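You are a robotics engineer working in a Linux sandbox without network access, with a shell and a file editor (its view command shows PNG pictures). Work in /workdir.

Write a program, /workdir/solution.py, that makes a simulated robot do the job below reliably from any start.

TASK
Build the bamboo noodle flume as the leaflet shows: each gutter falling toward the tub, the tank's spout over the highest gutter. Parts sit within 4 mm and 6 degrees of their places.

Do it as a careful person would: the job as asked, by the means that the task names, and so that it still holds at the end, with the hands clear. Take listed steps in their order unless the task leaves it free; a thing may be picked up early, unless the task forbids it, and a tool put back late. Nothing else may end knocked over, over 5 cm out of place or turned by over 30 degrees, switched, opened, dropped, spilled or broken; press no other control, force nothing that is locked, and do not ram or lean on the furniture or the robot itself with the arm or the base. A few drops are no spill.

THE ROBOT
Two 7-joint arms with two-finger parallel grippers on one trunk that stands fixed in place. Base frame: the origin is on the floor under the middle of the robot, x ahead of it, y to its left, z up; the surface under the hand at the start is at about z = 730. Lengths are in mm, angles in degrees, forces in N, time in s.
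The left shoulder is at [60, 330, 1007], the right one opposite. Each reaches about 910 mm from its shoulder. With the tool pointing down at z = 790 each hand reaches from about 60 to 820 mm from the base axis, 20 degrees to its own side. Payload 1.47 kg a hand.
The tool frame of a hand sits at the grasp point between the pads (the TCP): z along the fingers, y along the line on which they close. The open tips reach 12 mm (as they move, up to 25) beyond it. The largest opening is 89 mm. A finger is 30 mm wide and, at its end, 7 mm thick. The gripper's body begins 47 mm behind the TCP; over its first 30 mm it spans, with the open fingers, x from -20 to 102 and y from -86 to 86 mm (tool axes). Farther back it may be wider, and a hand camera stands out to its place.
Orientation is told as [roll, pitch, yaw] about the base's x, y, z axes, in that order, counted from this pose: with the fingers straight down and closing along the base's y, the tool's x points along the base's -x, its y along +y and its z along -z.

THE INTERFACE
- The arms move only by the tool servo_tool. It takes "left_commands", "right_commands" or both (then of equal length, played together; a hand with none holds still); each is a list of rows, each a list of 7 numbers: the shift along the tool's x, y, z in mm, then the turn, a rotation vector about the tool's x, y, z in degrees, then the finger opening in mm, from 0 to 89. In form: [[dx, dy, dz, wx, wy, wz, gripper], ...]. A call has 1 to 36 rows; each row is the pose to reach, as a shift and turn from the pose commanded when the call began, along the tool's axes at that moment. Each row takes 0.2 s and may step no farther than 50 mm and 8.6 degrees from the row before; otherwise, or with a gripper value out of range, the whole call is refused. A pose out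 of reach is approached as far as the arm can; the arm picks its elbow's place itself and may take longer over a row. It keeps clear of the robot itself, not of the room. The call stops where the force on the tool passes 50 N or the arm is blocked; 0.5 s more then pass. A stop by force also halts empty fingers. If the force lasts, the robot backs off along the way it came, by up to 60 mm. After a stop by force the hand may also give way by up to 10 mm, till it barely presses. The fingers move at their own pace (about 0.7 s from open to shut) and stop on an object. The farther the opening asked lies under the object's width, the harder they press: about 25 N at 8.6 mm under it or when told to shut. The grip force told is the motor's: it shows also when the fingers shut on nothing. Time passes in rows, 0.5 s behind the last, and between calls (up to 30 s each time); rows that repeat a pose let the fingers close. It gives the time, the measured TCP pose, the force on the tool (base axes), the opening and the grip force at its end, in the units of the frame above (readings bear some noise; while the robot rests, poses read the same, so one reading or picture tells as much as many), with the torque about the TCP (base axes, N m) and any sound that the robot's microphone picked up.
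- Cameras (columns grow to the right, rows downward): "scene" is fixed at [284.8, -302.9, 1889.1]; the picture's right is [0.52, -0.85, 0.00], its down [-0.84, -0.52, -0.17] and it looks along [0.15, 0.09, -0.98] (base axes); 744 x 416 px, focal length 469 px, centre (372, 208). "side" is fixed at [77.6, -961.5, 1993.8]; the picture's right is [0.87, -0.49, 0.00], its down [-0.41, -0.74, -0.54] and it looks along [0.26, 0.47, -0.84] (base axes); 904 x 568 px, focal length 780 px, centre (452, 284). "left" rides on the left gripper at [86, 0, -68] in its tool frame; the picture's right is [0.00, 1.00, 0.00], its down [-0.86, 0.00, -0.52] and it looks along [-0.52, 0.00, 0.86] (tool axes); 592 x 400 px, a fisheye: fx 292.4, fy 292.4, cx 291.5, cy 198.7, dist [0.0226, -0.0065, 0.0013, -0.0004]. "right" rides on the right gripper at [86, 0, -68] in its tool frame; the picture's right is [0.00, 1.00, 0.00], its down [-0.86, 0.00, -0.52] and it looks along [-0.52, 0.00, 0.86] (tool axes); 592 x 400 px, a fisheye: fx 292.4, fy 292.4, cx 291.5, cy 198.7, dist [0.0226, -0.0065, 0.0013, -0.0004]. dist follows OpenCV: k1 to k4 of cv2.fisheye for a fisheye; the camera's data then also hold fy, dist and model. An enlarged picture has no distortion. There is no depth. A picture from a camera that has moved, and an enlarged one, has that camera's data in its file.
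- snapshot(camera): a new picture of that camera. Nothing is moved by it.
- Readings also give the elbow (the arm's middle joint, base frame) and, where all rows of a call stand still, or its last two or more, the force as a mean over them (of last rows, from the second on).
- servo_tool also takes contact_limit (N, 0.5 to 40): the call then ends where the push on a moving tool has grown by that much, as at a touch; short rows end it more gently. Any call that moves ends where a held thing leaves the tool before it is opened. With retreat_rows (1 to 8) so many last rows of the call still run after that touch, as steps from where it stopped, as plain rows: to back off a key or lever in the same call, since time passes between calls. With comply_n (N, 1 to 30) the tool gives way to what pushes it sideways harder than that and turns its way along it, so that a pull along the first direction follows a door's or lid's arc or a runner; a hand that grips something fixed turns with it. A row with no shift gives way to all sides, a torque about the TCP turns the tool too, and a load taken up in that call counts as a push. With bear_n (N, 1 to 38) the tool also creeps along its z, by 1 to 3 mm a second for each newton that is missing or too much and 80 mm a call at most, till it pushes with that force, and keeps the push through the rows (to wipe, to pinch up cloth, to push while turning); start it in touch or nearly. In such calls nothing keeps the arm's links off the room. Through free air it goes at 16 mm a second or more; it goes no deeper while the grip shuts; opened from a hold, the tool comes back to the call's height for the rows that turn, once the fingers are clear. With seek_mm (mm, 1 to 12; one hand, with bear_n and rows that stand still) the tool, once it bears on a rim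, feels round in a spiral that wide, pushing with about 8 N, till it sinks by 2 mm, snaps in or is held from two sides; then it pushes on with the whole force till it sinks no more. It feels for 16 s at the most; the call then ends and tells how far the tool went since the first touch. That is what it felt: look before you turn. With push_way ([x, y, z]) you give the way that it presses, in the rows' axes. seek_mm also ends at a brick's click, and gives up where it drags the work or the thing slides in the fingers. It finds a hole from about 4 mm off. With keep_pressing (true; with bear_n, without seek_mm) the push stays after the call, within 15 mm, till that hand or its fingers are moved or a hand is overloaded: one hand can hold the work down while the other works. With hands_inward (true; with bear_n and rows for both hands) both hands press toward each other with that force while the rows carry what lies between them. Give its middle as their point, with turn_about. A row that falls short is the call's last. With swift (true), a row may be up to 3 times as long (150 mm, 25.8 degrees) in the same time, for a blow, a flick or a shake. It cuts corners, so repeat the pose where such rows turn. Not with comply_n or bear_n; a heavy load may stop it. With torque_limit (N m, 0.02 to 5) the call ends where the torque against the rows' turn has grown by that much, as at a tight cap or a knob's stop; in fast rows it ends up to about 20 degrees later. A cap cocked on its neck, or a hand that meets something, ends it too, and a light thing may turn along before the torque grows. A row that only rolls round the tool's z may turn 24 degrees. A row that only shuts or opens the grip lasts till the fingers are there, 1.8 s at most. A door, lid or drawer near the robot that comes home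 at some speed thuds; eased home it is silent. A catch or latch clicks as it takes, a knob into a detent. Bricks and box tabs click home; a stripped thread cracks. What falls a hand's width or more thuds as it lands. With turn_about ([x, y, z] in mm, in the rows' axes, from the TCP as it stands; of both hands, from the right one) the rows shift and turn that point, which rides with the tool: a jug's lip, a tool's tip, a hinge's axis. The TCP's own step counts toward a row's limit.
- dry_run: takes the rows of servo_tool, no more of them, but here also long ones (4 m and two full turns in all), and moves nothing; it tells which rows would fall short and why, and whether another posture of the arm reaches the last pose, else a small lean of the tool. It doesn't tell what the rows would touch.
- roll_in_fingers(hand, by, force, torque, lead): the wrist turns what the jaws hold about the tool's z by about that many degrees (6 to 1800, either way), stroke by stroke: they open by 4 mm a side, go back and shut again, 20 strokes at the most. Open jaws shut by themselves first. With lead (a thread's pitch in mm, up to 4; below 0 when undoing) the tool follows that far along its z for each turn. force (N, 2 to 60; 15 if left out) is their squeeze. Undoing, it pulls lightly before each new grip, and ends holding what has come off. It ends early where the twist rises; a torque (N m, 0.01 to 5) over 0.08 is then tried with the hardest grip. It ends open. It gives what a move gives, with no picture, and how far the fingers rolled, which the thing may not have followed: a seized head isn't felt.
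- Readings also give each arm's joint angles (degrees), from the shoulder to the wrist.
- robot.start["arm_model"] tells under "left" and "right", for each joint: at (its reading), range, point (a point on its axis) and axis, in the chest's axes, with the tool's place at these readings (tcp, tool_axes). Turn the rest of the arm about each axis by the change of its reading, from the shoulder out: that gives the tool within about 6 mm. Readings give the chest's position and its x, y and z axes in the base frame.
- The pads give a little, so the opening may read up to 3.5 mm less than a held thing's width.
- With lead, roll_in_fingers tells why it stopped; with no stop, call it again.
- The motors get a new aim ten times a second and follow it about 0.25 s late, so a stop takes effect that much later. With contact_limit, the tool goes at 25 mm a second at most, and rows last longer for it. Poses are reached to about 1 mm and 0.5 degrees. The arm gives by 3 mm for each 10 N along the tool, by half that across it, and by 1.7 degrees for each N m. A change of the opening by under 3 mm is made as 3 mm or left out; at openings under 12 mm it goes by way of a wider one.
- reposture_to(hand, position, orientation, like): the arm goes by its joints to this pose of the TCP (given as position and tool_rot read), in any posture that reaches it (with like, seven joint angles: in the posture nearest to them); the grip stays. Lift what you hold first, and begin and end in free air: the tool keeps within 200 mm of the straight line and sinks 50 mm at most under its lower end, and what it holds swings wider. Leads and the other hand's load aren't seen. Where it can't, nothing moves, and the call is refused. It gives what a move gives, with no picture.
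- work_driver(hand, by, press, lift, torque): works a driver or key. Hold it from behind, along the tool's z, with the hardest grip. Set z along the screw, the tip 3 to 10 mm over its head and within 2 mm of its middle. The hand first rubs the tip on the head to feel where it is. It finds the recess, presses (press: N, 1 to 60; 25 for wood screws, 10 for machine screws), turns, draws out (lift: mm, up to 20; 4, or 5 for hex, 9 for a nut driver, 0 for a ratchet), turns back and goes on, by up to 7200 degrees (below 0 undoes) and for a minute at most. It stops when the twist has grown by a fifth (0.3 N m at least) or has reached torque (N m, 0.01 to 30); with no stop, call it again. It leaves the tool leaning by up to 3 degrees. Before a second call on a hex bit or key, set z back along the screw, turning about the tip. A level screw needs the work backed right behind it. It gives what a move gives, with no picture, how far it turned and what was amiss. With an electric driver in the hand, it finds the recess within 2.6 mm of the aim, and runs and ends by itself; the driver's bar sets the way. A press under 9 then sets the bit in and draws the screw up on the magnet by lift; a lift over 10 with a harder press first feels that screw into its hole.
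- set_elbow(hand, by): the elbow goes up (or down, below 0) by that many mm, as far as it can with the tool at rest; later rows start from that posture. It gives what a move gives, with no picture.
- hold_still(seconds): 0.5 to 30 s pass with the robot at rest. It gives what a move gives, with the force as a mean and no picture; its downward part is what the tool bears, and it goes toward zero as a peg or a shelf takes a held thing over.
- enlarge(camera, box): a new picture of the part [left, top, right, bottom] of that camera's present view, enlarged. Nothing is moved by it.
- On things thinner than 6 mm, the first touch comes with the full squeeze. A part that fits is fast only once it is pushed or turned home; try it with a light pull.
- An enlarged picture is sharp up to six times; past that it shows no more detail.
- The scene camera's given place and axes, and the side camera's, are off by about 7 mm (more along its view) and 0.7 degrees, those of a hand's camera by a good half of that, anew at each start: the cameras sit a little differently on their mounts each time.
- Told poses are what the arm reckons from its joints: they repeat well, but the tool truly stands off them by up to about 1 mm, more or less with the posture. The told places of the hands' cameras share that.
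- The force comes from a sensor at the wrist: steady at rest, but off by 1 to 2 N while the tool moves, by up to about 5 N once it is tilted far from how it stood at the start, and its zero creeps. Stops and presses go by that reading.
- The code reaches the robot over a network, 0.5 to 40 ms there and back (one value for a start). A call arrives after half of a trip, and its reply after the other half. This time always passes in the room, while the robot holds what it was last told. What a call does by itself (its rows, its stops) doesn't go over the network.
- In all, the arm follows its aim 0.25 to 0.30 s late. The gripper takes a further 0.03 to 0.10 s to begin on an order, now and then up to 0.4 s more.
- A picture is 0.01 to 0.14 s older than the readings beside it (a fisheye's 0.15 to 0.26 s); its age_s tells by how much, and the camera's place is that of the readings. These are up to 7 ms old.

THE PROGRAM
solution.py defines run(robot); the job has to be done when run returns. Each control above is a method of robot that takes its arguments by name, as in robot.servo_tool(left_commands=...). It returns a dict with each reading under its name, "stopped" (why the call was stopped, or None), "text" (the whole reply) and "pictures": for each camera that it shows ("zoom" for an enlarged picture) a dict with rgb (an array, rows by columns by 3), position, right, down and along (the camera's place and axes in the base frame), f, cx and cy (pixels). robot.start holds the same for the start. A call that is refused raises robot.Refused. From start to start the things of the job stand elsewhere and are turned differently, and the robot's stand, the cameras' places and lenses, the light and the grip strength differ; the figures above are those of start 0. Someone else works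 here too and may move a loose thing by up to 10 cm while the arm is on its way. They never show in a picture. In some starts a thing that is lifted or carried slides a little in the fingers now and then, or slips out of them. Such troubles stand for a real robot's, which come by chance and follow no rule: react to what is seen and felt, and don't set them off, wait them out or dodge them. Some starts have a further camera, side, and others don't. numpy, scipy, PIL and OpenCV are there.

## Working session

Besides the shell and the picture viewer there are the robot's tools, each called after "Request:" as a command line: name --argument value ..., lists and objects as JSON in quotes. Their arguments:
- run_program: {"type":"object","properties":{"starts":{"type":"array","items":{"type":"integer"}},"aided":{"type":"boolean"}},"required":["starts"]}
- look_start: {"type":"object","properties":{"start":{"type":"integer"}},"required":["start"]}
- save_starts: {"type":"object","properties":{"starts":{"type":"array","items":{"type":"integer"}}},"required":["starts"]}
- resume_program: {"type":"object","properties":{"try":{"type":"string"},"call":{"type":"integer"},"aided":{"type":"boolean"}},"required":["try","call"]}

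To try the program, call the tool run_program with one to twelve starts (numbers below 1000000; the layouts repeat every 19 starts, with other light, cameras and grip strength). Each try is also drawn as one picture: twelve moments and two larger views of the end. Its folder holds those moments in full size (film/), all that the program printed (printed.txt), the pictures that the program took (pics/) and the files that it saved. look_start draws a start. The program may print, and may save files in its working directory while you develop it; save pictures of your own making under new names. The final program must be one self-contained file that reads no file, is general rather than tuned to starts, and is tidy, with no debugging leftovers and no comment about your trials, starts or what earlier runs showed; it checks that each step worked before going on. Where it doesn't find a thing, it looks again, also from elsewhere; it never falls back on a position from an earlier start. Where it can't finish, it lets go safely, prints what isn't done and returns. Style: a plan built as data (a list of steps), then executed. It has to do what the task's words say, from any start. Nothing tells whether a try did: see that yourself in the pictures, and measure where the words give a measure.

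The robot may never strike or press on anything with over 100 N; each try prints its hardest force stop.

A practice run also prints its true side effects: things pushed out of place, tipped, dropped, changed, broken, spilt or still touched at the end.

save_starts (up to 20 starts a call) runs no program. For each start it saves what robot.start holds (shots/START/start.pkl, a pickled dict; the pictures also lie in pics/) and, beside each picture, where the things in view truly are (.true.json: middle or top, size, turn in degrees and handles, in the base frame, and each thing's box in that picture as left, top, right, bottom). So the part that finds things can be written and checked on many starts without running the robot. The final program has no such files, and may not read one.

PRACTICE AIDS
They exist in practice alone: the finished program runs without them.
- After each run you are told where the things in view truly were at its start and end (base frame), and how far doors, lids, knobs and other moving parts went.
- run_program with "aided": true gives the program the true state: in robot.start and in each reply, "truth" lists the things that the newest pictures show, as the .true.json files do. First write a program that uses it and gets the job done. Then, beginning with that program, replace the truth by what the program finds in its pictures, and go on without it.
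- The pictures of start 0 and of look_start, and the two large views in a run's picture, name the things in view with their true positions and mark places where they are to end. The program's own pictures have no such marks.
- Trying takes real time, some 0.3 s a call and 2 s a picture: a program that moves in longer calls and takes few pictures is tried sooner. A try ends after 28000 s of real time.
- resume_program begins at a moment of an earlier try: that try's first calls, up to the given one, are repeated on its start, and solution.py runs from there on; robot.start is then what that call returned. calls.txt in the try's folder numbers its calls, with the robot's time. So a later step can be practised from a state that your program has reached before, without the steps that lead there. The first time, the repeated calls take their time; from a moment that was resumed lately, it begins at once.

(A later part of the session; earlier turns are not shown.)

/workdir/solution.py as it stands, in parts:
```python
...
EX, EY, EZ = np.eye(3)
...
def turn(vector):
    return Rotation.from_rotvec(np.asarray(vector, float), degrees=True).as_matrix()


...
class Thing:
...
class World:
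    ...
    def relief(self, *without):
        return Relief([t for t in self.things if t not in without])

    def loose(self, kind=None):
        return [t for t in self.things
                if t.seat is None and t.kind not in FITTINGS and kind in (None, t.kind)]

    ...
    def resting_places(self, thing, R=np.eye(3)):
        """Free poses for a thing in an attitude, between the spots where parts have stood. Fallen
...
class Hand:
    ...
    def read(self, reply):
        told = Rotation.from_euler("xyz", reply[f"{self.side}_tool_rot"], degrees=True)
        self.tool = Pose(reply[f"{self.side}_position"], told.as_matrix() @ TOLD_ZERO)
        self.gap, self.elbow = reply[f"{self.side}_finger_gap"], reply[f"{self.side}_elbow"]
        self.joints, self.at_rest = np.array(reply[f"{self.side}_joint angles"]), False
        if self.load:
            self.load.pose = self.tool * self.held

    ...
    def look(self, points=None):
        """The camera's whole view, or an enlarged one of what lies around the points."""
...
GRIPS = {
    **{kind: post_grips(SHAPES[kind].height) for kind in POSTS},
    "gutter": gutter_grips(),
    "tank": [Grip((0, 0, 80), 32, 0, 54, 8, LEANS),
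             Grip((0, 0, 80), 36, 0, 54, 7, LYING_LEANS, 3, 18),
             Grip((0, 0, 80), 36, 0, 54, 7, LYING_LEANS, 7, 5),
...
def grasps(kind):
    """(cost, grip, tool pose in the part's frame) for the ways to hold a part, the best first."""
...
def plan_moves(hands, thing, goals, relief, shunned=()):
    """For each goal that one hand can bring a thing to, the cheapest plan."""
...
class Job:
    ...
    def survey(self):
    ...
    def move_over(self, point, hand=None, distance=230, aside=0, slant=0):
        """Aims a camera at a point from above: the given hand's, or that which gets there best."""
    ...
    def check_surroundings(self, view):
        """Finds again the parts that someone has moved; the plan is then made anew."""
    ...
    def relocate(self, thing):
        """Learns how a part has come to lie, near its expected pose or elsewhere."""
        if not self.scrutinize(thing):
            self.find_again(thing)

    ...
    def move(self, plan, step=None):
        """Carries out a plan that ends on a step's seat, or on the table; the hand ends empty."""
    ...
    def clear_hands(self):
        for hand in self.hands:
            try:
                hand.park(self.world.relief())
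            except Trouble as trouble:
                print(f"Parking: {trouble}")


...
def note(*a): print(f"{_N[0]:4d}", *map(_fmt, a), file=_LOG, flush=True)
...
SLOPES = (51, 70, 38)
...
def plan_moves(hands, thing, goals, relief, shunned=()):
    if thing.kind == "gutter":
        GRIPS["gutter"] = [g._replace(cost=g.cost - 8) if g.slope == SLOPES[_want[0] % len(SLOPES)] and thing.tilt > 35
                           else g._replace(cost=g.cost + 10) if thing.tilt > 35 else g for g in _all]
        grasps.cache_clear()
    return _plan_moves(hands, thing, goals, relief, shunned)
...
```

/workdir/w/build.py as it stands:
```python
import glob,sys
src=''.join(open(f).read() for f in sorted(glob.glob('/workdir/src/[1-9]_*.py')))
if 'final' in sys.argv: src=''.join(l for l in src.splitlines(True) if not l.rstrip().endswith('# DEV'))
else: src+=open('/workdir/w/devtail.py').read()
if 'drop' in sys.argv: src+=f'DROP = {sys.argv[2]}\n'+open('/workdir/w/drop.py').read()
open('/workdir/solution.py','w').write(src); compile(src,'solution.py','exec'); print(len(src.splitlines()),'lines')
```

Request:
run_program --starts '[102,99,100]' --aided true

```text
start 102: the program ran to its end; ended at 359 s after 236 calls; force stops 0; side effects: none; picture: runs/029_start102/film.png
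truly, at the start (base frame, mm): flume board middle [637.0, -300.0, 740.0], turned -90.0 degrees; tank post middle [515.0, -124.0, 817.0], turned -91.0 degrees; long post middle [510.0, -404.0, 801.0], turned -91.0 degrees; long post middle [513.0, -236.0, 801.0], turned -91.0 degrees; medium post middle [571.0, -681.0, 778.0], turned -148.0 degrees; medium post middle [508.0, -579.0, 778.0], turned -24.0 degrees; short post middle [509.0, -50.0, 762.0], turned 142.0 degrees; short post middle [770.0, -461.0, 762.0], turned -55.0 degrees; bamboo gutter middle [434.0, -101.0, 752.0], turned -90.0 degrees; bamboo gutter middle [402.0, -290.0, 752.0], turned -98.0 degrees; bamboo gutter middle [410.0, -472.0, 752.0], turned -79.0 degrees; bamboo tank middle [574.0, 189.0, 770.0], turned 85.0 degrees; tank lid middle [513.0, 82.0, 743.0], turned -38.0 degrees; noodle tub middle [730.0, -700.0, 749.0], turned 165.0 degrees; straining basket middle [542.0, -789.0, 752.0], turned -1.0 degrees; dipping cup middle [728.0, 131.0, 758.0], turned -82.0 degrees
truly, at the end (base frame, mm): flume board middle [637.0, -300.0, 740.0], turned -90.0 degrees; tank post middle [515.0, -124.0, 817.0], turned -91.0 degrees; long post middle [509.0, -404.0, 801.0], turned -91.0 degrees; long post middle [513.0, -236.0, 801.0], turned -91.0 degrees; medium post middle [571.0, -681.0, 778.0], turned -148.0 degrees; medium post middle [508.0, -579.0, 778.0], turned -24.0 degrees; short post middle [661.0, -459.0, 769.0], turned 123.0 degrees; short post middle [660.0, -379.0, 769.0], turned -45.0 degrees; bamboo gutter middle [434.0, -101.0, 752.0], turned -90.0 degrees; bamboo gutter middle [660.0, -418.0, 812.0], turned -90.0 degrees; bamboo gutter middle [555.0, -454.0, 755.0], turned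 -93.0 degrees; bamboo tank middle [574.0, 189.0, 770.0], turned 85.0 degrees; tank lid middle [513.0, 82.0, 743.0], turned -38.0 degrees; noodle tub middle [730.0, -700.0, 749.0], turned 165.0 degrees; straining basket middle [542.0, -789.0, 752.0], turned -1.0 degrees; dipping cup middle [728.0, 131.0, 758.0], turned -82.0 degrees
lowest gutter: the gutter was dropped on purpose
The flume is built.

start 99: the program ran to its end; ended at 179 s after 101 calls; force stops 0; side effects: none; picture: runs/029_start99/film.png
truly, at the start (base frame, mm): flume board middle [687.0, -150.0, 740.0], turned -90.0 degrees; tank post middle [550.0, 18.0, 817.0], turned -90.0 degrees; long post middle [550.0, -262.0, 801.0], turned -90.0 degrees; long post middle [550.0, -94.0, 801.0], turned -90.0 degrees; medium post middle [544.0, -382.0, 778.0], turned -127.0 degrees; medium post middle [472.0, -482.0, 778.0], turned 77.0 degrees; short post middle [550.0, -38.0, 769.0], turned -90.0 degrees; short post middle [798.0, -96.0, 762.0], turned 179.0 degrees; bamboo gutter middle [461.0, 89.0, 752.0], turned 94.0 degrees; bamboo gutter middle [468.0, -111.0, 752.0], turned -77.0 degrees; bamboo gutter middle [474.0, -326.0, 752.0], turned -93.0 degrees; bamboo tank middle [628.0, 223.0, 770.0], turned 75.0 degrees; tank lid middle [528.0, 268.0, 743.0], turned 80.0 degrees; noodle tub middle [817.0, -555.0, 749.0], turned 79.0 degrees; straining basket middle [619.0, -626.0, 752.0], turned 1.0 degrees; dipping cup middle [558.0, 109.0, 758.0], turned -97.0 degrees
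truly, at the end (base frame, mm): flume board middle [687.0, -150.0, 740.0], turned -90.0 degrees; tank post middle [550.0, 18.0, 817.0], turned -90.0 degrees; long post middle [550.0, -262.0, 801.0], turned -90.0 degrees; long post middle [550.0, -94.0, 801.0], turned -90.0 degrees; medium post middle [544.0, -382.0, 778.0], turned -127.0 degrees; medium post middle [472.0, -482.0, 778.0], turned 77.0 degrees; short post middle [550.0, -38.0, 769.0], turned -90.0 degrees; short post middle [710.0, -228.0, 769.0], turned -151.0 degrees; bamboo gutter middle [461.0, 89.0, 752.0], turned 94.0 degrees; bamboo gutter middle [468.0, -111.0, 752.0], turned -77.0 degrees; bamboo gutter middle [474.0, -326.0, 752.0], turned -93.0 degrees; bamboo tank middle [628.0, 223.0, 770.0], turned 75.0 degrees; tank lid middle [528.0, 268.0, 743.0], turned 80.0 degrees; noodle tub middle [817.0, -555.0, 749.0], turned 79.0 degrees; straining basket middle [619.0, -626.0, 752.0], turned 1.0 degrees; dipping cup middle [558.0, 109.0, 758.0], turned -97.0 degrees
line 2003, in attempt
    plan, purpose = self.next_plan(step)
                    ~~~~~~~~~~~~~~^^^^^^
  File "solution.py", line 1982, in next_plan
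    for things, purpose, direct in self.options(step):
                                   ~~~~~~~~~~~~^^^^^^
  File "solution.py", line 1977, in options
    yield from aside(self.world.neighbours(wanted))
RuntimeError: generator raised StopIteration

start 100: the program ran to its end; ended at 404 s after 260 calls; force stops 0; side effects: flume gutter0 on the floor; picture: runs/029_start100/film.png
truly, at the start (base frame, mm): flume board middle [537.0, -250.0, 740.0], turned -90.0 degrees; tank post middle [408.0, -63.0, 817.0], turned -89.0 degrees; long post middle [410.0, -342.0, 801.0], turned -89.0 degrees; long post middle [409.0, -174.0, 801.0], turned -89.0 degrees; medium post middle [536.0, -750.0, 778.0], turned 100.0 degrees; medium post middle [409.0, -230.0, 785.0], turned -89.0 degrees; short post middle [501.0, 109.0, 762.0], turned -154.0 degrees; short post middle [654.0, -336.0, 762.0], turned 61.0 degrees; bamboo gutter middle [298.0, -22.0, 752.0], turned -87.0 degrees; bamboo gutter middle [344.0, -225.0, 752.0], turned -91.0 degrees; bamboo gutter middle [313.0, -475.0, 752.0], turned -88.0 degrees; bamboo tank middle [597.0, 197.0, 770.0], turned -12.0 degrees; tank lid middle [442.0, 203.0, 743.0], turned 61.0 degrees; noodle tub middle [721.0, -657.0, 749.0], turned 158.0 degrees; straining basket middle [421.0, -707.0, 752.0], turned 146.0 degrees; dipping cup middle [375.0, 63.0, 758.0], turned 70.0 degrees
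truly, at the end (base frame, mm): flume board middle [537.0, -250.0, 740.0], turned -90.0 degrees; tank post middle [408.0, -63.0, 817.0], turned -89.0 degrees; long post middle [410.0, -342.0, 801.0], turned -89.0 degrees; long post middle [409.0, -174.0, 801.0], turned -89.0 degrees; medium post middle [536.0, -750.0, 778.0], turned 100.0 degrees; medium post middle [409.0, -230.0, 785.0], turned -89.0 degrees; short post middle [560.0, -330.0, 769.0], turned 166.0 degrees; short post middle [561.0, -409.0, 769.0], turned 0.0 degrees; bamboo gutter middle [309.0, -58.0, 17.0], turned -65.0 degrees; bamboo gutter middle [344.0, -225.0, 752.0], turned -91.0 degrees; bamboo gutter middle [561.0, -369.0, 812.0], turned -90.0 degrees; bamboo tank middle [597.0, 197.0, 770.0], turned -12.0 degrees; tank lid middle [442.0, 203.0, 743.0], turned 61.0 degrees; noodle tub middle [721.0, -657.0, 749.0], turned 158.0 degrees; straining basket middle [421.0, -707.0, 752.0], turned 146.0 degrees; dipping cup middle [375.0, 63.0, 758.0], turned 70.0 degrees
lowest gutter: the gutter was dropped on purpose
The flume is built.
```

```bash
cd /workdir; grep -nE "DROP|SLIP|scrutiny|afar|plan |GRIP|TROUBLE|ASIDE" runs/029_start100/log.txt | cut -c1-190; ls runs/029_start100 runs/029_start100/film; cat w/sh.py
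```

```text
27:  73 plan post 2 right 0.03 True (501,109,775 h40 l-0 r0) (560,-329,782 h-0 l-0 r0) short post
28:  73 GRIP 0 32 <short post [500.7 108.8 729.8] y0.0 t0>
46: 110 plan post 1 right 0.55 True (652,-337,777 h-0 l10 r0) (558,-409,785 h-60 l10 r0) short post
47: 110 GRIP 0 32 <short post [653.4 -337.1 730.1] y0.0 t0>
65: 149 plan lowest gutter right 1.16 True (297,-24,765 h93 l-0 r0) (559,-370,825 h90 l-0 r0) gutter
66: 149 GRIP 0 26 <gutter [297.4 -23.6 730.1] y-86.9 t0>
73: 163 DROP gutter <gutter [314.7 -48.5 870.6] y-87.4 t2>
74: 163 SLIP <gutter [314.7 -48.5 870.6] y-87.4 t2> (317,-49,905 h93 l0 r-0)
87: 215 TROUBLE lowest gutter the gutter was dropped on purpose
90: 220 plan lowest gutter right 2.03 True (312,-476,765 h-88 l-0 r0) (559,-370,825 h-90 l-0 r0) gutter
91: 220 GRIP 0 26 <gutter [312.0 -475.8 730.2] y-88.2 t0>
runs/029_start100:
calls.txt
film
film.png
log.txt
pics
printed.txt
rec.pkl
solution.py

runs/029_start100/film:
00_0s.png
01_18s.png
02_44s.png
03_69s.png
04_93s.png
05_125s.png
06_158s.png
07_186s.png
08_230s.png
09_270s.png
10_358s.png
11_404s.png
import sys,glob,os,numpy as np,cv2,json
from PIL import Image
# usage: sh.py run from to cols scale [step] (indices into the picture list)
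d=f'/workdir/runs/{sys.argv[1]}'; a,b,cols=map(int,sys.argv[2:5]); s=float(sys.argv[5]); st=int(sys.argv[6]) if len(sys.argv)>6 else 1
fs=sorted([f for f in glob.glob(d+'/pics/*.png') if not os.path.basename(f).startswith('000')],key=lambda f:int(os.path.basename(f).split('_')[0]))
calls=[l.split()[0] for l in open(d+'/calls.txt') if l.split()[-1] in('snapshot','enlarge')]
print(len(fs),len(calls)); ims=[]; W,H=int(592*s),int(400*s)
for i in list(range(len(fs)))[a:b or None:st]:
    im=np.array(Image.open(fs[i]).convert('RGB')); k=min(W/im.shape[1],H/im.shape[0]); im=cv2.resize(im,None,fx=k,fy=k,interpolation=cv2.INTER_AREA)[:H,:W]
    im=np.ascontiguousarray(np.pad(im,((0,H-im.shape[0]),(0,W-im.shape[1]),(0,0)))); cv2.putText(im,f'{i} c{calls[i]}',(3,14),0,0.45,(255,255,0),1,cv2.LINE_AA); ims.append(im)
ims+=[np.zeros_like(ims[0])]*(-len(ims)%cols)
Image.fromarray(np.vstack([np.hstack(ims[i:i+cols]) for i in range(0,len(ims),cols)])).save('/workdir/w/m1.png')
```

View /workdir/runs/029_start100/film.png

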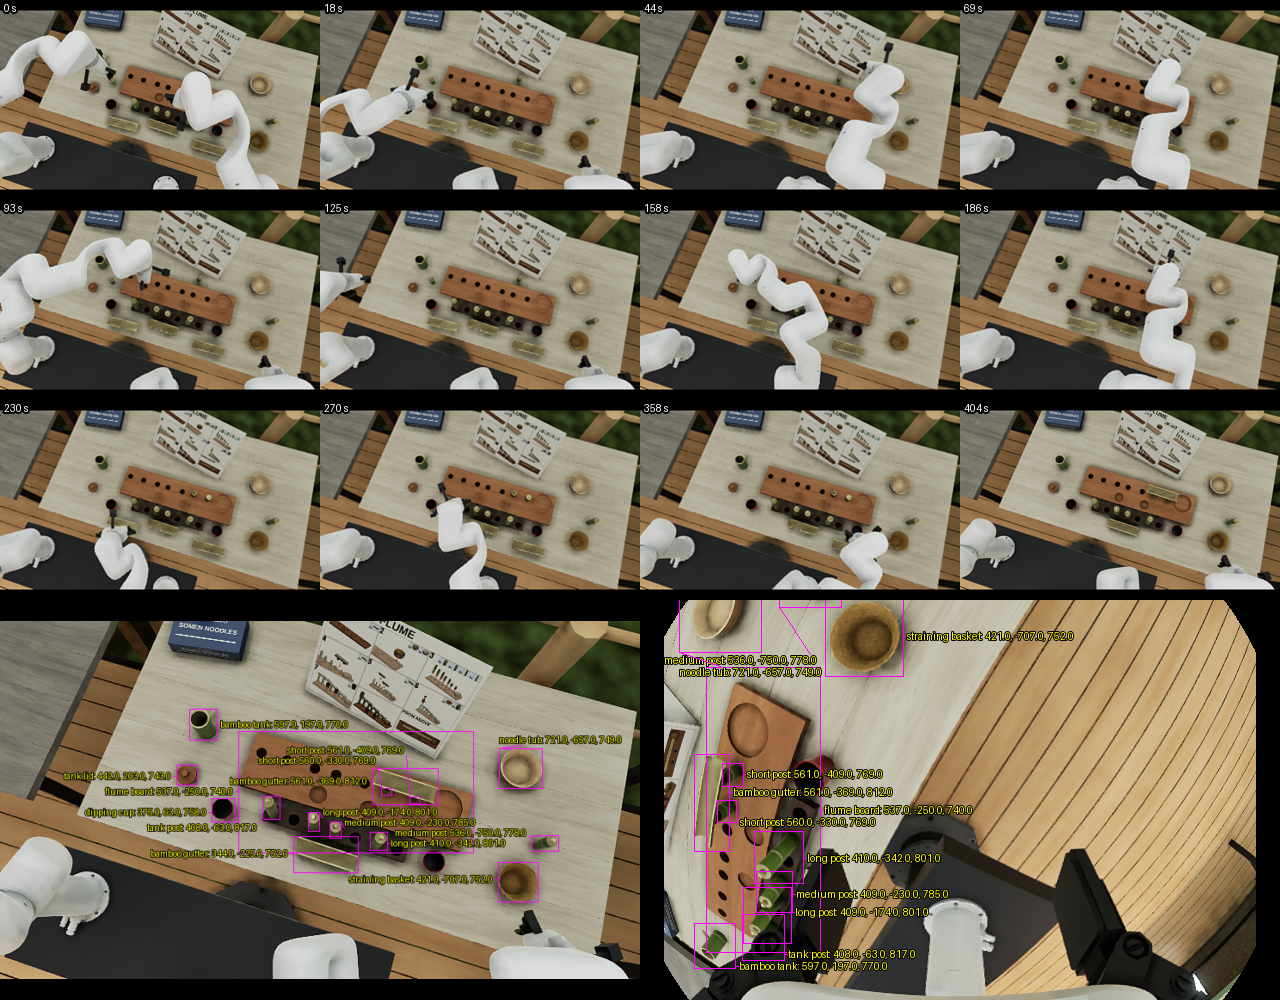

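```bash
cd /workdir; cat > w/gtest.py <<'E'


_all = GRIPS["gutter"]
def _only(slopes):
    GRIPS["gutter"] = [g for g in _all if g.slope in slopes]; grasps.cache_clear()
def _build(self):
    self.survey(); w = self.world; n = 0
    for k in range(26):
        try:
            lying = [t for t in w.loose("gutter") if t.tilt > 35]
            if lying:
                thing, slope = lying[0], SLOPES[n % len(SLOPES)]; n += 1; _only((slope,))
                R = np.eye(3)
            else:
                thing, slope = min(w.loose("gutter"), key=lambda t: t.pose.p[1]), 21; _only((21,))
                self.check_surroundings(self.move_over(thing.middle).look())
                self.relocate(thing)
                R = turn((76 if k % 4 < 2 else -76) * EX)
            plans = list(itertools.islice(plan_moves(self.hands, thing, itertools.islice(w.resting_places(thing, R), 120), w.relief(thing)), 10))
            if not plans: note("NOPLAN", slope, thing); continue
            plan = min(plans, key=lambda p: p.cost)
            note("GRIP", slope, thing, plan.hand.side, plan.cost, thing.pose * plan.grasp, plan.goal * plan.grasp, Thing("gutter", plan.goal))
            self.move(plan); self.relocate(thing)
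        except Trouble as trouble:
            note("TROUBLE", trouble); self.clear_hands()
        if n >= 9: break
Job.build = _build
E
python3 w/build.py; echo 'SLOPES = (51, 70, 38)' >> solution.py; cat w/gtest.py >> solution.py; python3 -c "compile(open('solution.py').read(),'s','exec')"
```

```text
2120 lines
```

Request:
run_program --starts '[102,99]' --aided true

```text
start 102: the program ran to its end; ended at 235 s after 124 calls; force stops 0; side effects: none; picture: runs/030_start102/film.png
truly, at the start (base frame, mm): flume board middle [637.0, -300.0, 740.0], turned -90.0 degrees; tank post middle [515.0, -124.0, 817.0], turned -91.0 degrees; long post middle [510.0, -404.0, 801.0], turned -91.0 degrees; long post middle [513.0, -236.0, 801.0], turned -91.0 degrees; medium post middle [571.0, -681.0, 778.0], turned -148.0 degrees; medium post middle [508.0, -579.0, 778.0], turned -24.0 degrees; short post middle [509.0, -50.0, 762.0], turned 142.0 degrees; short post middle [770.0, -461.0, 762.0], turned -55.0 degrees; bamboo gutter middle [434.0, -101.0, 752.0], turned -90.0 degrees; bamboo gutter middle [402.0, -290.0, 752.0], turned -98.0 degrees; bamboo gutter middle [410.0, -472.0, 752.0], turned -79.0 degrees; bamboo tank middle [574.0, 189.0, 770.0], turned 85.0 degrees; tank lid middle [513.0, 82.0, 743.0], turned -38.0 degrees; noodle tub middle [730.0, -700.0, 749.0], turned 165.0 degrees; straining basket middle [542.0, -789.0, 752.0], turned -1.0 degrees; dipping cup middle [728.0, 131.0, 758.0], turned -82.0 degrees
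truly, at the end (base frame, mm): flume board middle [637.0, -300.0, 740.0], turned -90.0 degrees; tank post middle [515.0, -124.0, 817.0], turned -91.0 degrees; long post middle [510.0, -404.0, 801.0], turned -91.0 degrees; long post middle [513.0, -236.0, 801.0], turned -91.0 degrees; medium post middle [571.0, -681.0, 778.0], turned -148.0 degrees; medium post middle [508.0, -579.0, 778.0], turned -24.0 degrees; short post middle [509.0, -50.0, 762.0], turned 142.0 degrees; short post middle [770.0, -461.0, 762.0], turned -55.0 degrees; bamboo gutter middle [434.0, -101.0, 752.0], turned -90.0 degrees; bamboo gutter middle [402.0, -290.0, 752.0], turned -98.0 degrees; bamboo gutter middle [448.0, -543.0, 747.0], turned 90.0 degrees; bamboo tank middle [574.0, 189.0, 770.0], turned 85.0 degrees; tank lid middle [513.0, 82.0, 743.0], turned -38.0 degrees; noodle tub middle [730.0, -700.0, 749.0], turned 165.0 degrees; straining basket middle [542.0, -789.0, 752.0], turned -1.0 degrees; dipping cup middle [728.0, 131.0, 758.0], turned -82.0 degrees
Not done: tub, basket, post 7, post 6, post 5, post 4, post 3, post 2, post 1, lowest gutter, middle gutter, highest gutter, tank, lid, first cup, second cup

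start 99: the program ran to its end; ended at 1399 s after 641 calls; force stops 0; side effects: none; picture: runs/030_start99/film.png
truly, at the start (base frame, mm): flume board middle [687.0, -150.0, 740.0], turned -90.0 degrees; tank post middle [550.0, 18.0, 817.0], turned -90.0 degrees; long post middle [550.0, -262.0, 801.0], turned -90.0 degrees; long post middle [550.0, -94.0, 801.0], turned -90.0 degrees; medium post middle [544.0, -382.0, 778.0], turned -127.0 degrees; medium post middle [472.0, -482.0, 778.0], turned 77.0 degrees; short post middle [550.0, -38.0, 769.0], turned -90.0 degrees; short post middle [798.0, -96.0, 762.0], turned 179.0 degrees; bamboo gutter middle [461.0, 89.0, 752.0], turned 94.0 degrees; bamboo gutter middle [468.0, -111.0, 752.0], turned -77.0 degrees; bamboo gutter middle [474.0, -326.0, 752.0], turned -93.0 degrees; bamboo tank middle [628.0, 223.0, 770.0], turned 75.0 degrees; tank lid middle [528.0, 268.0, 743.0], turned 80.0 degrees; noodle tub middle [817.0, -555.0, 749.0], turned 79.0 degrees; straining basket middle [619.0, -626.0, 752.0], turned 1.0 degrees; dipping cup middle [558.0, 109.0, 758.0], turned -97.0 degrees
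truly, at the end (base frame, mm): flume board middle [687.0, -150.0, 740.0], turned -90.0 degrees; tank post middle [550.0, 18.0, 817.0], turned -90.0 degrees; long post middle [550.0, -262.0, 801.0], turned -90.0 degrees; long post middle [550.0, -94.0, 801.0], turned -90.0 degrees; medium post middle [544.0, -382.0, 778.0], turned -127.0 degrees; medium post middle [472.0, -482.0, 778.0], turned 77.0 degrees; short post middle [550.0, -38.0, 769.0], turned -90.0 degrees; short post middle [798.0, -96.0, 762.0], turned 179.0 degrees; bamboo gutter middle [461.0, 89.0, 752.0], turned 94.0 degrees; bamboo gutter middle [468.0, -111.0, 752.0], turned -77.0 degrees; bamboo gutter middle [474.0, -326.0, 752.0], turned -93.0 degrees; bamboo tank middle [628.0, 223.0, 770.0], turned 75.0 degrees; tank lid middle [528.0, 268.0, 743.0], turned 80.0 degrees; noodle tub middle [817.0, -555.0, 749.0], turned 79.0 degrees; straining basket middle [619.0, -626.0, 752.0], turned 1.0 degrees; dipping cup middle [558.0, 109.0, 758.0], turned -97.0 degrees
Not done: tub, basket, post 7, post 6, post 5, post 4, post 3, post 2, post 1, lowest gutter, middle gutter, highest gutter, tank, lid, first cup, second cup
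```

```bash
cd /workdir; for s in 102 99; do echo == $s; grep -E "NOPLAN|GRIP|SLIP|scrutiny|afar|TROUBLE|ASIDE| gap | load |lowered|Error" runs/030_start$s/log.txt | cut -c1-200 | head -90; done
```

```text
== 102
  80 scrutiny <gutter [408.3 -466.9 729.5] y100.7 t8> 0.93
  80 GRIP 21 <gutter [409.3 -472.1 729.1] y-79.2 t0> right 14.29 (435,-471,780 h102 l19 r21) (470,-536,781 h-88 l17 r-55) <gutter [426.0 -540.0 744.1] y90.0 t76>
  90 gap 4.70 [0.5 -0.2 -0.5]
  93 load gutter 0.97 foot [-0.6 1.9 1.1] rot [2.2 -0.4 0.7] 4.70
 100 load gutter 0.97 foot [-2.0 0.8 1.2] rot [0.1 0.5 -0.0] 4.30
 105 lowered gutter 0.31 [-0.2 -0.9] (0, 0)
 122 scrutiny <gutter [425.7 -541.7 742.0] y90.2 t76> 0.92
 122 NOPLAN 51 <gutter [425.7 -541.7 742.0] y90.2 t76>
 122 NOPLAN 70 <gutter [425.7 -541.7 742.0] y90.2 t76>
 122 NOPLAN 38 <gutter [425.7 -541.7 742.0] y90.2 t76>
 122 NOPLAN 51 <gutter [425.7 -541.7 742.0] y90.2 t76>
 122 NOPLAN 70 <gutter [425.7 -541.7 742.0] y90.2 t76>
 122 NOPLAN 38 <gutter [425.7 -541.7 742.0] y90.2 t76>
 122 NOPLAN 51 <gutter [425.7 -541.7 742.0] y90.2 t76>
 122 NOPLAN 70 <gutter [425.7 -541.7 742.0] y90.2 t76>
 122 NOPLAN 38 <gutter [425.7 -541.7 742.0] y90.2 t76>
 122 NOPLAN 51 <gutter [425.7 -541.7 742.0] y90.2 t76>
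 122 NOPLAN 70 <gutter [425.7 -541.7 742.0] y90.2 t76>
 122 NOPLAN 38 <gutter [425.7 -541.7 742.0] y90.2 t76>
 122 NOPLAN 51 <gutter [425.7 -541.7 742.0] y90.2 t76>
 122 NOPLAN 70 <gutter [425.7 -541.7 742.0] y90.2 t76>
 122 NOPLAN 38 <gutter [425.7 -541.7 742.0] y90.2 t76>
 122 NOPLAN 51 <gutter [425.7 -541.7 742.0] y90.2 t76>
 122 NOPLAN 70 <gutter [425.7 -541.7 742.0] y90.2 t76>
 122 NOPLAN 38 <gutter [425.7 -541.7 742.0] y90.2 t76>
 122 NOPLAN 51 <gutter [425.7 -541.7 742.0] y90.2 t76>
 122 NOPLAN 70 <gutter [425.7 -541.7 742.0] y90.2 t76>
 122 NOPLAN 38 <gutter [425.7 -541.7 742.0] y90.2 t76>
 122 NOPLAN 51 <gutter [425.7 -541.7 742.0] y90.2 t76>
 122 NOPLAN 70 <gutter [425.7 -541.7 742.0] y90.2 t76>
 122 NOPLAN 38 <gutter [425.7 -541.7 742.0] y90.2 t76>
 122 NOPLAN 51 <gutter [425.7 -541.7 742.0] y90.2 t76>
== 99
  81 scrutiny <gutter [475.6 -325.9 730.3] y-92.8 t1> 0.99
  81 NOPLAN 21 <gutter [475.6 -325.9 730.3] y-92.8 t0>
 102 scrutiny <gutter [475.6 -326.0 729.9] y-92.8 t1> 1.00
 102 NOPLAN 21 <gutter [475.6 -326.0 729.9] y-92.8 t0>
 123 scrutiny <gutter [475.6 -326.1 730.0] y-92.8 t1> 0.99
 123 NOPLAN 21 <gutter [475.6 -326.1 730.0] y-92.8 t0>
 144 scrutiny <gutter [475.4 -326.0 729.9] y-92.8 t1> 1.00
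 144 NOPLAN 21 <gutter [475.4 -326.0 729.9] y-92.8 t0>
 166 scrutiny <gutter [475.6 -325.9 730.2] y-92.8 t1> 1.00
 166 NOPLAN 21 <gutter [475.6 -325.9 730.2] y-92.8 t0>
 187 scrutiny <gutter [475.5 -325.9 730.1] y-92.8 t1> 1.00
 187 NOPLAN 21 <gutter [475.5 -325.9 730.1] y-92.8 t0>
 209 scrutiny <gutter [475.5 -326.0 730.2] y-92.8 t1> 0.99
 209 NOPLAN 21 <gutter [475.5 -326.0 730.2] y-92.8 t0>
 230 scrutiny <gutter [475.5 -325.9 730.1] y-92.8 t1> 1.00
 230 NOPLAN 21 <gutter [475.5 -325.9 730.1] y-92.8 t0>
 252 scrutiny <gutter [475.7 -326.0 730.2] y-92.8 t1> 0.99
 252 NOPLAN 21 <gutter [475.7 -326.0 730.2] y-92.8 t0>
 273 scrutiny <gutter [475.6 -325.9 730.3] y-92.8 t1> 1.00
 273 NOPLAN 21 <gutter [475.6 -325.9 730.3] y-92.8 t0>
 298 scrutiny <gutter [475.8 -325.9 730.4] y-92.8 t1> 0.99
 298 NOPLAN 21 <gutter [475.8 -325.9 730.4] y-92.8 t0>
 319 scrutiny <gutter [475.5 -325.9 730.0] y-92.8 t1> 1.00
 319 NOPLAN 21 <gutter [475.5 -325.9 730.0] y-92.8 t0>
 344 scrutiny <gutter [475.5 -326.0 730.1] y-92.8 t1> 1.00
 344 NOPLAN 21 <gutter [475.5 -326.0 730.1] y-92.8 t0>
 365 scrutiny <gutter [475.7 -326.1 730.3] y-92.8 t1> 1.00
 365 NOPLAN 21 <gutter [475.7 -326.1 730.3] y-92.8 t0>
 390 scrutiny <gutter [475.6 -325.7 730.0] y-92.8 t1> 0.99
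 390 NOPLAN 21 <gutter [475.6 -325.7 730.0] y-92.8 t0>
 411 scrutiny <gutter [475.5 -325.9 730.0] y-92.8 t1> 0.99
 411 NOPLAN 21 <gutter [475.5 -325.9 730.0] y-92.8 t0>
 436 scrutiny <gutter [475.6 -325.9 730.2] y-92.8 t1> 0.99
 436 NOPLAN 21 <gutter [475.6 -325.9 730.2] y-92.8 t0>
 457 scrutiny <gutter [475.7 -325.9 730.3] y-92.8 t1> 1.00
 457 NOPLAN 21 <gutter [475.7 -325.9 730.3] y-92.8 t0>
 482 scrutiny <gutter [475.5 -326.0 730.1] y-92.8 t1> 1.00
 482 NOPLAN 21 <gutter [475.5 -326.0 730.1] y-92.8 t0>
 503 scrutiny <gutter [475.5 -325.9 730.2] y-92.8 t1> 1.00
 503 NOPLAN 21 <gutter [475.5 -325.9 730.2] y-92.8 t0>
 525 scrutiny <gutter [475.7 -326.0 730.0] y-92.8 t1> 0.99
 525 NOPLAN 21 <gutter [475.7 -326.0 730.0] y-92.8 t0>
 546 scrutiny <gutter [475.7 -325.9 730.2] y-92.8 t1> 1.00
 546 NOPLAN 21 <gutter [475.7 -325.9 730.2] y-92.8 t0>
 571 scrutiny <gutter [475.4 -325.8 730.0] y-92.8 t1> 0.99
 571 NOPLAN 21 <gutter [475.4 -325.8 730.0] y-92.8 t0>
 592 scrutiny <gutter [475.5 -325.9 730.2] y-92.8 t1> 1.00
 592 NOPLAN 21 <gutter [475.5 -325.9 730.2] y-92.8 t0>
 617 scrutiny <gutter [475.5 -326.0 729.9] y-92.8 t1> 0.99
 617 NOPLAN 21 <gutter [475.5 -326.0 729.9] y-92.8 t0>
 638 scrutiny <gutter [475.5 -326.0 729.9] y-92.8 t1> 1.00
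 638 NOPLAN 21 <gutter [475.5 -326.0 729.9] y-92.8 t0>
```

```bash
cd /workdir; cat > w/gtest.py <<'E'


_all = GRIPS["gutter"]
def _only(slopes):
    GRIPS["gutter"] = [g for g in _all if g.slope in slopes]; grasps.cache_clear()
def _plans(self, thing, R):
    w = self.world
    return list(itertools.islice(plan_moves(self.hands, thing, itertools.islice(w.resting_places(thing, R), 120), w.relief(thing)), 10))
def _build(self):
    self.survey(); w = self.world; n = 0
    for k in range(20):
        try:
            lying = [t for t in w.loose("gutter") if t.tilt > 35]
            if lying:
                slope = SLOPES[n % len(SLOPES)]; n += 1; _only((slope,))
                plans = _plans(self, lying[0], lying[0].flat_attitude)
                if not plans:
                    note("NOPLAN", slope, lying[0]); _only((21,)); slope = 21
                    plans = _plans(self, lying[0], lying[0].flat_attitude)
            else:
                slope = 21; _only((21,))
                plans = [p for t in w.loose("gutter") for s in (76, -76) for p in _plans(self, t, turn(s * EX))]
            if not plans: note("NOPLAN", slope); break
            plan = min(plans, key=lambda p: p.cost); thing = plan.thing
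            note("GRIP", slope, thing, plan.hand.side, plan.cost, thing.pose * plan.grasp, plan.goal * plan.grasp, Thing("gutter", plan.goal))
            self.move(plan); self.relocate(thing)
        except Trouble as trouble:
            note("TROUBLE", trouble); self.clear_hands()
        if n >= 7: break
Job.build = _build
E
python3 w/build.py; echo 'SLOPES = (51, 70, 38)' >> solution.py; cat w/gtest.py >> solution.py; python3 -c "compile(open('solution.py').read(),'s','exec')"
```

```text
2120 lines
```

Request:
run_program --starts '[102,103]' --aided true

```text
start 102: the program ran to its end; ended at 616 s after 368 calls; force stops 0; side effects: none; picture: runs/031_start102/film.png
truly, at the start (base frame, mm): flume board middle [637.0, -300.0, 740.0], turned -90.0 degrees; tank post middle [515.0, -124.0, 817.0], turned -91.0 degrees; long post middle [510.0, -404.0, 801.0], turned -91.0 degrees; long post middle [513.0, -236.0, 801.0], turned -91.0 degrees; medium post middle [571.0, -681.0, 778.0], turned -148.0 degrees; medium post middle [508.0, -579.0, 778.0], turned -24.0 degrees; short post middle [509.0, -50.0, 762.0], turned 142.0 degrees; short post middle [770.0, -461.0, 762.0], turned -55.0 degrees; bamboo gutter middle [434.0, -101.0, 752.0], turned -90.0 degrees; bamboo gutter middle [402.0, -290.0, 752.0], turned -98.0 degrees; bamboo gutter middle [410.0, -472.0, 752.0], turned -79.0 degrees; bamboo tank middle [574.0, 189.0, 770.0], turned 85.0 degrees; tank lid middle [513.0, 82.0, 743.0], turned -38.0 degrees; noodle tub middle [730.0, -700.0, 749.0], turned 165.0 degrees; straining basket middle [542.0, -789.0, 752.0], turned -1.0 degrees; dipping cup middle [728.0, 131.0, 758.0], turned -82.0 degrees
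truly, at the end (base frame, mm): flume board middle [637.0, -300.0, 740.0], turned -90.0 degrees; tank post middle [515.0, -124.0, 817.0], turned -91.0 degrees; long post middle [510.0, -404.0, 801.0], turned -91.0 degrees; long post middle [513.0, -236.0, 801.0], turned -91.0 degrees; medium post middle [571.0, -681.0, 778.0], turned -148.0 degrees; medium post middle [508.0, -579.0, 778.0], turned -24.0 degrees; short post middle [509.0, -50.0, 762.0], turned 142.0 degrees; short post middle [770.0, -461.0, 762.0], turned -55.0 degrees; bamboo gutter middle [646.0, 58.0, 747.0], turned -179.0 degrees; bamboo gutter middle [402.0, -290.0, 752.0], turned -98.0 degrees; bamboo gutter middle [410.0, -472.0, 752.0], turned -79.0 degrees; bamboo tank middle [574.0, 189.0, 770.0], turned 85.0 degrees; tank lid middle [513.0, 82.0, 743.0], turned -38.0 degrees; noodle tub middle [730.0, -700.0, 749.0], turned 165.0 degrees; straining basket middle [542.0, -789.0, 752.0], turned -1.0 degrees; dipping cup middle [728.0, 131.0, 758.0], turned -82.0 degrees
Not done: tub, basket, post 7, post 6, post 5, post 4, post 3, post 2, post 1, lowest gutter, middle gutter, highest gutter, tank, lid, first cup, second cup

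start 103: the program ran to its end; ended at 293 s after 177 calls; force stops 0; side effects: none; picture: runs/031_start103/film.png
truly, at the start (base frame, mm): flume board middle [587.0, -150.0, 740.0], turned -90.0 degrees; tank post middle [444.0, 32.0, 817.0], turned -89.0 degrees; long post middle [451.0, -248.0, 801.0], turned -89.0 degrees; long post middle [447.0, -80.0, 801.0], turned -89.0 degrees; medium post middle [452.0, -304.0, 785.0], turned -89.0 degrees; medium post middle [448.0, -136.0, 785.0], turned -89.0 degrees; short post middle [728.0, 66.0, 762.0], turned 128.0 degrees; short post middle [449.0, -192.0, 769.0], turned -89.0 degrees; bamboo gutter middle [353.0, 51.0, 752.0], turned -94.0 degrees; bamboo gutter middle [359.0, -163.0, 752.0], turned -96.0 degrees; bamboo gutter middle [347.0, -343.0, 752.0], turned -93.0 degrees; bamboo tank middle [703.0, 284.0, 770.0], turned 85.0 degrees; tank lid middle [382.0, 221.0, 743.0], turned 61.0 degrees; noodle tub middle [815.0, -527.0, 749.0], turned -65.0 degrees; straining basket middle [399.0, -584.0, 752.0], turned -112.0 degrees; dipping cup middle [513.0, 211.0, 758.0], turned 107.0 degrees
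truly, at the end (base frame, mm): flume board middle [587.0, -150.0, 740.0], turned -90.0 degrees; tank post middle [444.0, 32.0, 817.0], turned -89.0 degrees; long post middle [451.0, -248.0, 801.0], turned -89.0 degrees; long post middle [447.0, -80.0, 801.0], turned -89.0 degrees; medium post middle [452.0, -304.0, 785.0], turned -89.0 degrees; medium post middle [448.0, -136.0, 785.0], turned -89.0 degrees; short post middle [728.0, 66.0, 762.0], turned 128.0 degrees; short post middle [449.0, -192.0, 769.0], turned -89.0 degrees; bamboo gutter middle [726.0, -304.0, 747.0], turned 90.0 degrees; bamboo gutter middle [359.0, -163.0, 752.0], turned -96.0 degrees; bamboo gutter middle [347.0, -343.0, 752.0], turned -93.0 degrees; bamboo tank middle [703.0, 284.0, 770.0], turned 85.0 degrees; tank lid middle [382.0, 221.0, 743.0], turned 61.0 degrees; noodle tub middle [815.0, -527.0, 749.0], turned -65.0 degrees; straining basket middle [399.0, -584.0, 752.0], turned -112.0 degrees; dipping cup middle [513.0, 211.0, 758.0], turned 107.0 degrees
Not done: tub, basket, post 7, post 6, post 5, post 4, post 3, post 2, post 1, lowest gutter, middle gutter, highest gutter, tank, lid, first cup, second cup
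```

```bash
cd /workdir; for s in 102 103; do echo == $s; grep -E "NOPLAN|GRIP|SLIP|scrutiny|afar|TROUBLE|ASIDE| gap | load |lowered|Error" runs/031_start$s/log.txt | cut -c1-200 | head -70; done
```

```text
== 102
  65 GRIP 21 <gutter [434.0 -101.3 730.0] y-89.9 t0> right 9.17 (409,-99,782 h89 l-11 r-21) (647,37,781 h-2 l-13 r55) <gutter [644.7 80.9 744.1] y180.0 t76>
  78 gap 4.30 [-0.4 0.4 -0.1]
  81 load gutter 0.95 foot [-0.4 -2.9 2.0] rot [-2.6 -0.2 0.8] 4.30
  87 load gutter 0.96 foot [-0.4 1.6 0.9] rot [-0.3 0.4 -0.2] 4.30
  90 lowered gutter -1.08 [0.0 0.2] (0, 0)
  92 load gutter 0.99 foot [-0.2 -0.1 -0.3] rot [-0.3 -0.7 0.3] 4.30
 106 scrutiny <gutter [644.2 78.4 743.1] y-179.6 t76> 0.91
 106 GRIP 51 <gutter [644.2 78.4 743.1] y-179.6 t76> right 9.74 (645,52,770 h-3 l0 r25) (645,54,771 h-3 l1 r25) <gutter [644.5 80.9 744.0] y-179.6 t76>
 123 gap 9.40 [-0.4 0.1 0.5]
 126 load gutter 0.95 foot [0.3 -0.5 -2.7] rot [-5.1 0.2 -0.3] 8.30
 130 load gutter 0.97 foot [-0.2 -0.1 -0.3] rot [0.1 0.1 -0.1] 8.30
 134 lowered gutter -1.71 [0.4 0.4] (0, 0)
 136 load gutter 0.97 foot [-0.2 -0.8 0.4] rot [-0.8 -1.0 0.3] 8.30
 153 scrutiny <gutter [644.7 78.8 742.9] y-179.5 t76> 0.91
 153 GRIP 70 <gutter [644.7 78.8 742.9] y-179.5 t76> left 11.12 (646,55,764 h-3 l0 r6) (645,57,765 h-3 l1 r6) <gutter [644.5 80.9 744.0] y-179.5 t76>
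 161 gap 14.40 [-0.1 0.3 0.3]
 164 load gutter 0.98 foot [0.7 -2.7 0.6] rot [-2.8 0.4 0.0] 14.40
 169 load gutter 0.95 foot [0.1 -0.3 0.2] rot [0.0 0.1 0.0] 14.40
 171 lowered gutter -0.80 [-0.1 -0.5] (0, 0)
 173 load gutter 0.98 foot [-0.4 0.2 -0.7] rot [-0.5 -0.9 0.2] 14.00
 183 scrutiny <gutter [644.2 80.6 743.0] y-179.5 t76> 0.93
 183 GRIP 38 <gutter [644.2 80.6 743.0] y-179.5 t76> left 8.98 (642,48,776 h-3 l15 r38) (642,48,777 h-3 l16 r38) <gutter [644.5 80.9 744.0] y-179.5 t76>
 193 gap 7.60 [0.1 0.1 -0.3]
 196 load gutter 0.97 foot [0.3 -0.4 0.2] rot [0.2 -0.0 0.0] 7.20
 200 load gutter 0.94 foot [0.4 -0.2 -0.2] rot [-0.3 0.1 0.0] 7.20
 202 lowered gutter -1.48 [0.5 -0.7] (0, 0)
 204 load gutter 0.97 foot [-0.2 -0.3 -0.2] rot [-0.5 -0.1 -0.2] 7.60
 215 scrutiny <gutter [644.4 79.6 742.7] y-179.2 t76> 0.93
 215 GRIP 51 <gutter [644.4 79.6 742.7] y-179.2 t76> right 9.73 (646,53,769 h-3 l-0 r25) (645,54,771 h-3 l1 r25) <gutter [644.4 80.9 744.0] y-179.2 t76>
 231 gap 9.70 [-0.2 0.6 0.1]
 234 load gutter 0.96 foot [0.4 0.3 -0.4] rot [-1.8 0.7 0.2] 9.70
 238 load gutter 0.95 foot [0.2 0.2 -0.1] rot [-0.2 0.0 -0.1] 9.70
 241 lowered gutter -1.21 [-0.2 0.3] (0, 0)
 243 load gutter 0.97 foot [-0.6 -1.2 -0.2] rot [-1.2 -1.4 0.3] 9.40
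 257 scrutiny <gutter [643.8 77.8 742.5] y-178.9 t76> 0.94
 257 GRIP 70 <gutter [643.8 77.8 742.5] y-178.9 t76> left 11.13 (645,54,763 h-3 l-0 r6) (645,57,765 h-3 l1 r6) <gutter [644.3 80.9 744.0] y-178.9 t76>
 265 gap 14.00 [-0.3 0.5 0.5]
 268 load gutter 0.97 foot [0.6 -3.6 -0.5] rot [-4.4 1.1 0.0] 14.00
 273 load gutter 0.98 foot [-0.2 0.5 -0.1] rot [0.1 0.2 -0.0] 14.00
 275 lowered gutter -1.20 [0.2 0.5] (0, 0)
 277 load gutter 0.96 foot [-0.4 -0.1 -0.7] rot [-0.5 -1.0 0.1] 13.70
 287 scrutiny <gutter [643.6 79.9 742.8] y-179.0 t76> 0.93
 287 GRIP 38 <gutter [643.6 79.9 742.8] y-179.0 t76> left 8.99 (642,47,776 h-3 l15 r38) (642,48,777 h-2 l16 r38) <gutter [644.3 80.9 744.0] y-179.0 t76>
 297 gap 7.20 [0.0 0.1 0.6]
 300 load gutter 0.96 foot [0.7 -1.1 -0.5] rot [-0.9 0.3 0.3] 7.20
 304 load gutter 0.96 foot [-0.0 -0.5 0.1] rot [-0.2 0.1 -0.3] 7.20
 306 lowered gutter -1.33 [0.2 -0.1] (0, 0)
 308 load gutter 0.96 foot [-0.0 -0.0 -0.3] rot [-0.8 -0.2 0.1] 7.20
 319 scrutiny <gutter [644.2 80.4 742.8] y-179.2 t76> 0.93
 319 GRIP 51 <gutter [644.2 80.4 742.8] y-179.2 t76> right 9.73 (645,54,769 h-3 l-0 r25) (645,54,771 h-3 l1 r25) <gutter [644.4 80.9 744.0] y-179.2 t76>
 336 gap 9.40 [-0.4 0.3 0.4]
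 339 load gutter 0.97 foot [-0.4 -0.5 -2.1] rot [-4.4 -0.2 -0.3] 8.30
 343 load gutter 0.96 foot [0.2 0.0 -0.3] rot [-0.1 -0.1 -0.0] 8.30
 348 lowered gutter -1.67 [0.4 -0.8] (0, 0)
 350 load gutter 0.96 foot [-0.2 -0.5 0.0] rot [-0.8 -0.7 0.2] 8.30
 364 scrutiny <gutter [644.5 77.4 742.7] y-179.1 t76> 0.94
== 103
  64 GRIP 21 <gutter [353.5 50.5 730.0] y-93.9 t0> right 7.62 (329,54,782 h85 l-11 r-21) (528,-523,781 h-2 l-13 r55) <gutter [526.0 -479.1 744.1] y180.0 t76>
  77 gap 4.10 [0.2 0.0 -0.0]
  80 load gutter 0.99 foot [0.1 -3.6 1.8] rot [-5.0 -0.1 1.7] 4.10
  87 load gutter 0.92 foot [-0.7 -0.0 0.0] rot [-0.7 0.2 -0.1] 4.10
  91 lowered gutter -1.43 [-0.2 0.1] (0, 0)
  93 load gutter 0.93 foot [0.2 0.0 1.0] rot [1.1 0.2 -0.2] 4.10
 105 scrutiny <gutter [525.8 -476.9 743.1] y179.7 t76> 0.92
 105 GRIP 51 <gutter [525.8 -476.9 743.1] y179.7 t76> right 9.48 (527,-503,770 h-4 l-0 r25) (487,-506,771 h-4 l1 r25) <gutter [486.5 -479.1 744.0] y179.7 t76>
 116 gap 8.40 [1.6 0.8 0.9]
 119 load gutter 0.98 foot [1.4 -2.4 -1.5] rot [-5.9 1.7 0.0] 8.40
 124 load gutter 0.97 foot [-0.2 0.4 -0.0] rot [-0.2 0.3 -0.0] 8.40
 128 lowered gutter -0.89 [-0.1 0.0] (0, 0)
 130 load gutter 0.97 foot [-0.0 -0.4 -0.3] rot [-0.1 -0.1 0.2] 8.10
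 141 scrutiny <gutter [486.0 -477.9 743.8] y-179.9 t76> 0.88
 141 GRIP 70 <gutter [486.0 -477.9 743.8] y-179.9 t76> right 11.65 (487,-502,765 h-4 l0 r6) (721,-301,765 h-94 l1 r6) <gutter [744.6 -300.0 744.0] y90.1 t76>
 149 gap 12.80 [0.2 0.2 1.2]
 152 load gutter 0.97 foot [1.2 -3.7 -1.1] rot [-9.1 1.6 0.5] 12.80
 157 load gutter 0.99 foot [0.1 -1.2 -0.0] rot [-0.6 0.1 0.0] 12.80
 162 lowered gutter -1.83 [-0.1 -0.1] (0, 0)
 164 load gutter 0.97 foot [-0.3 0.0 -0.6] rot [-0.6 -0.6 0.1] 12.50
 174 scrutiny <gutter [745.1 -301.3 742.3] y90.3 t78> 0.87
 174 NOPLAN 38 <gutter [745.1 -301.3 742.3] y90.3 t78>
 174 NOPLAN 21
```

```bash
cd /workdir; python3 w/build.py drop '{None:0.3}'
```

```text
2144 lines
```

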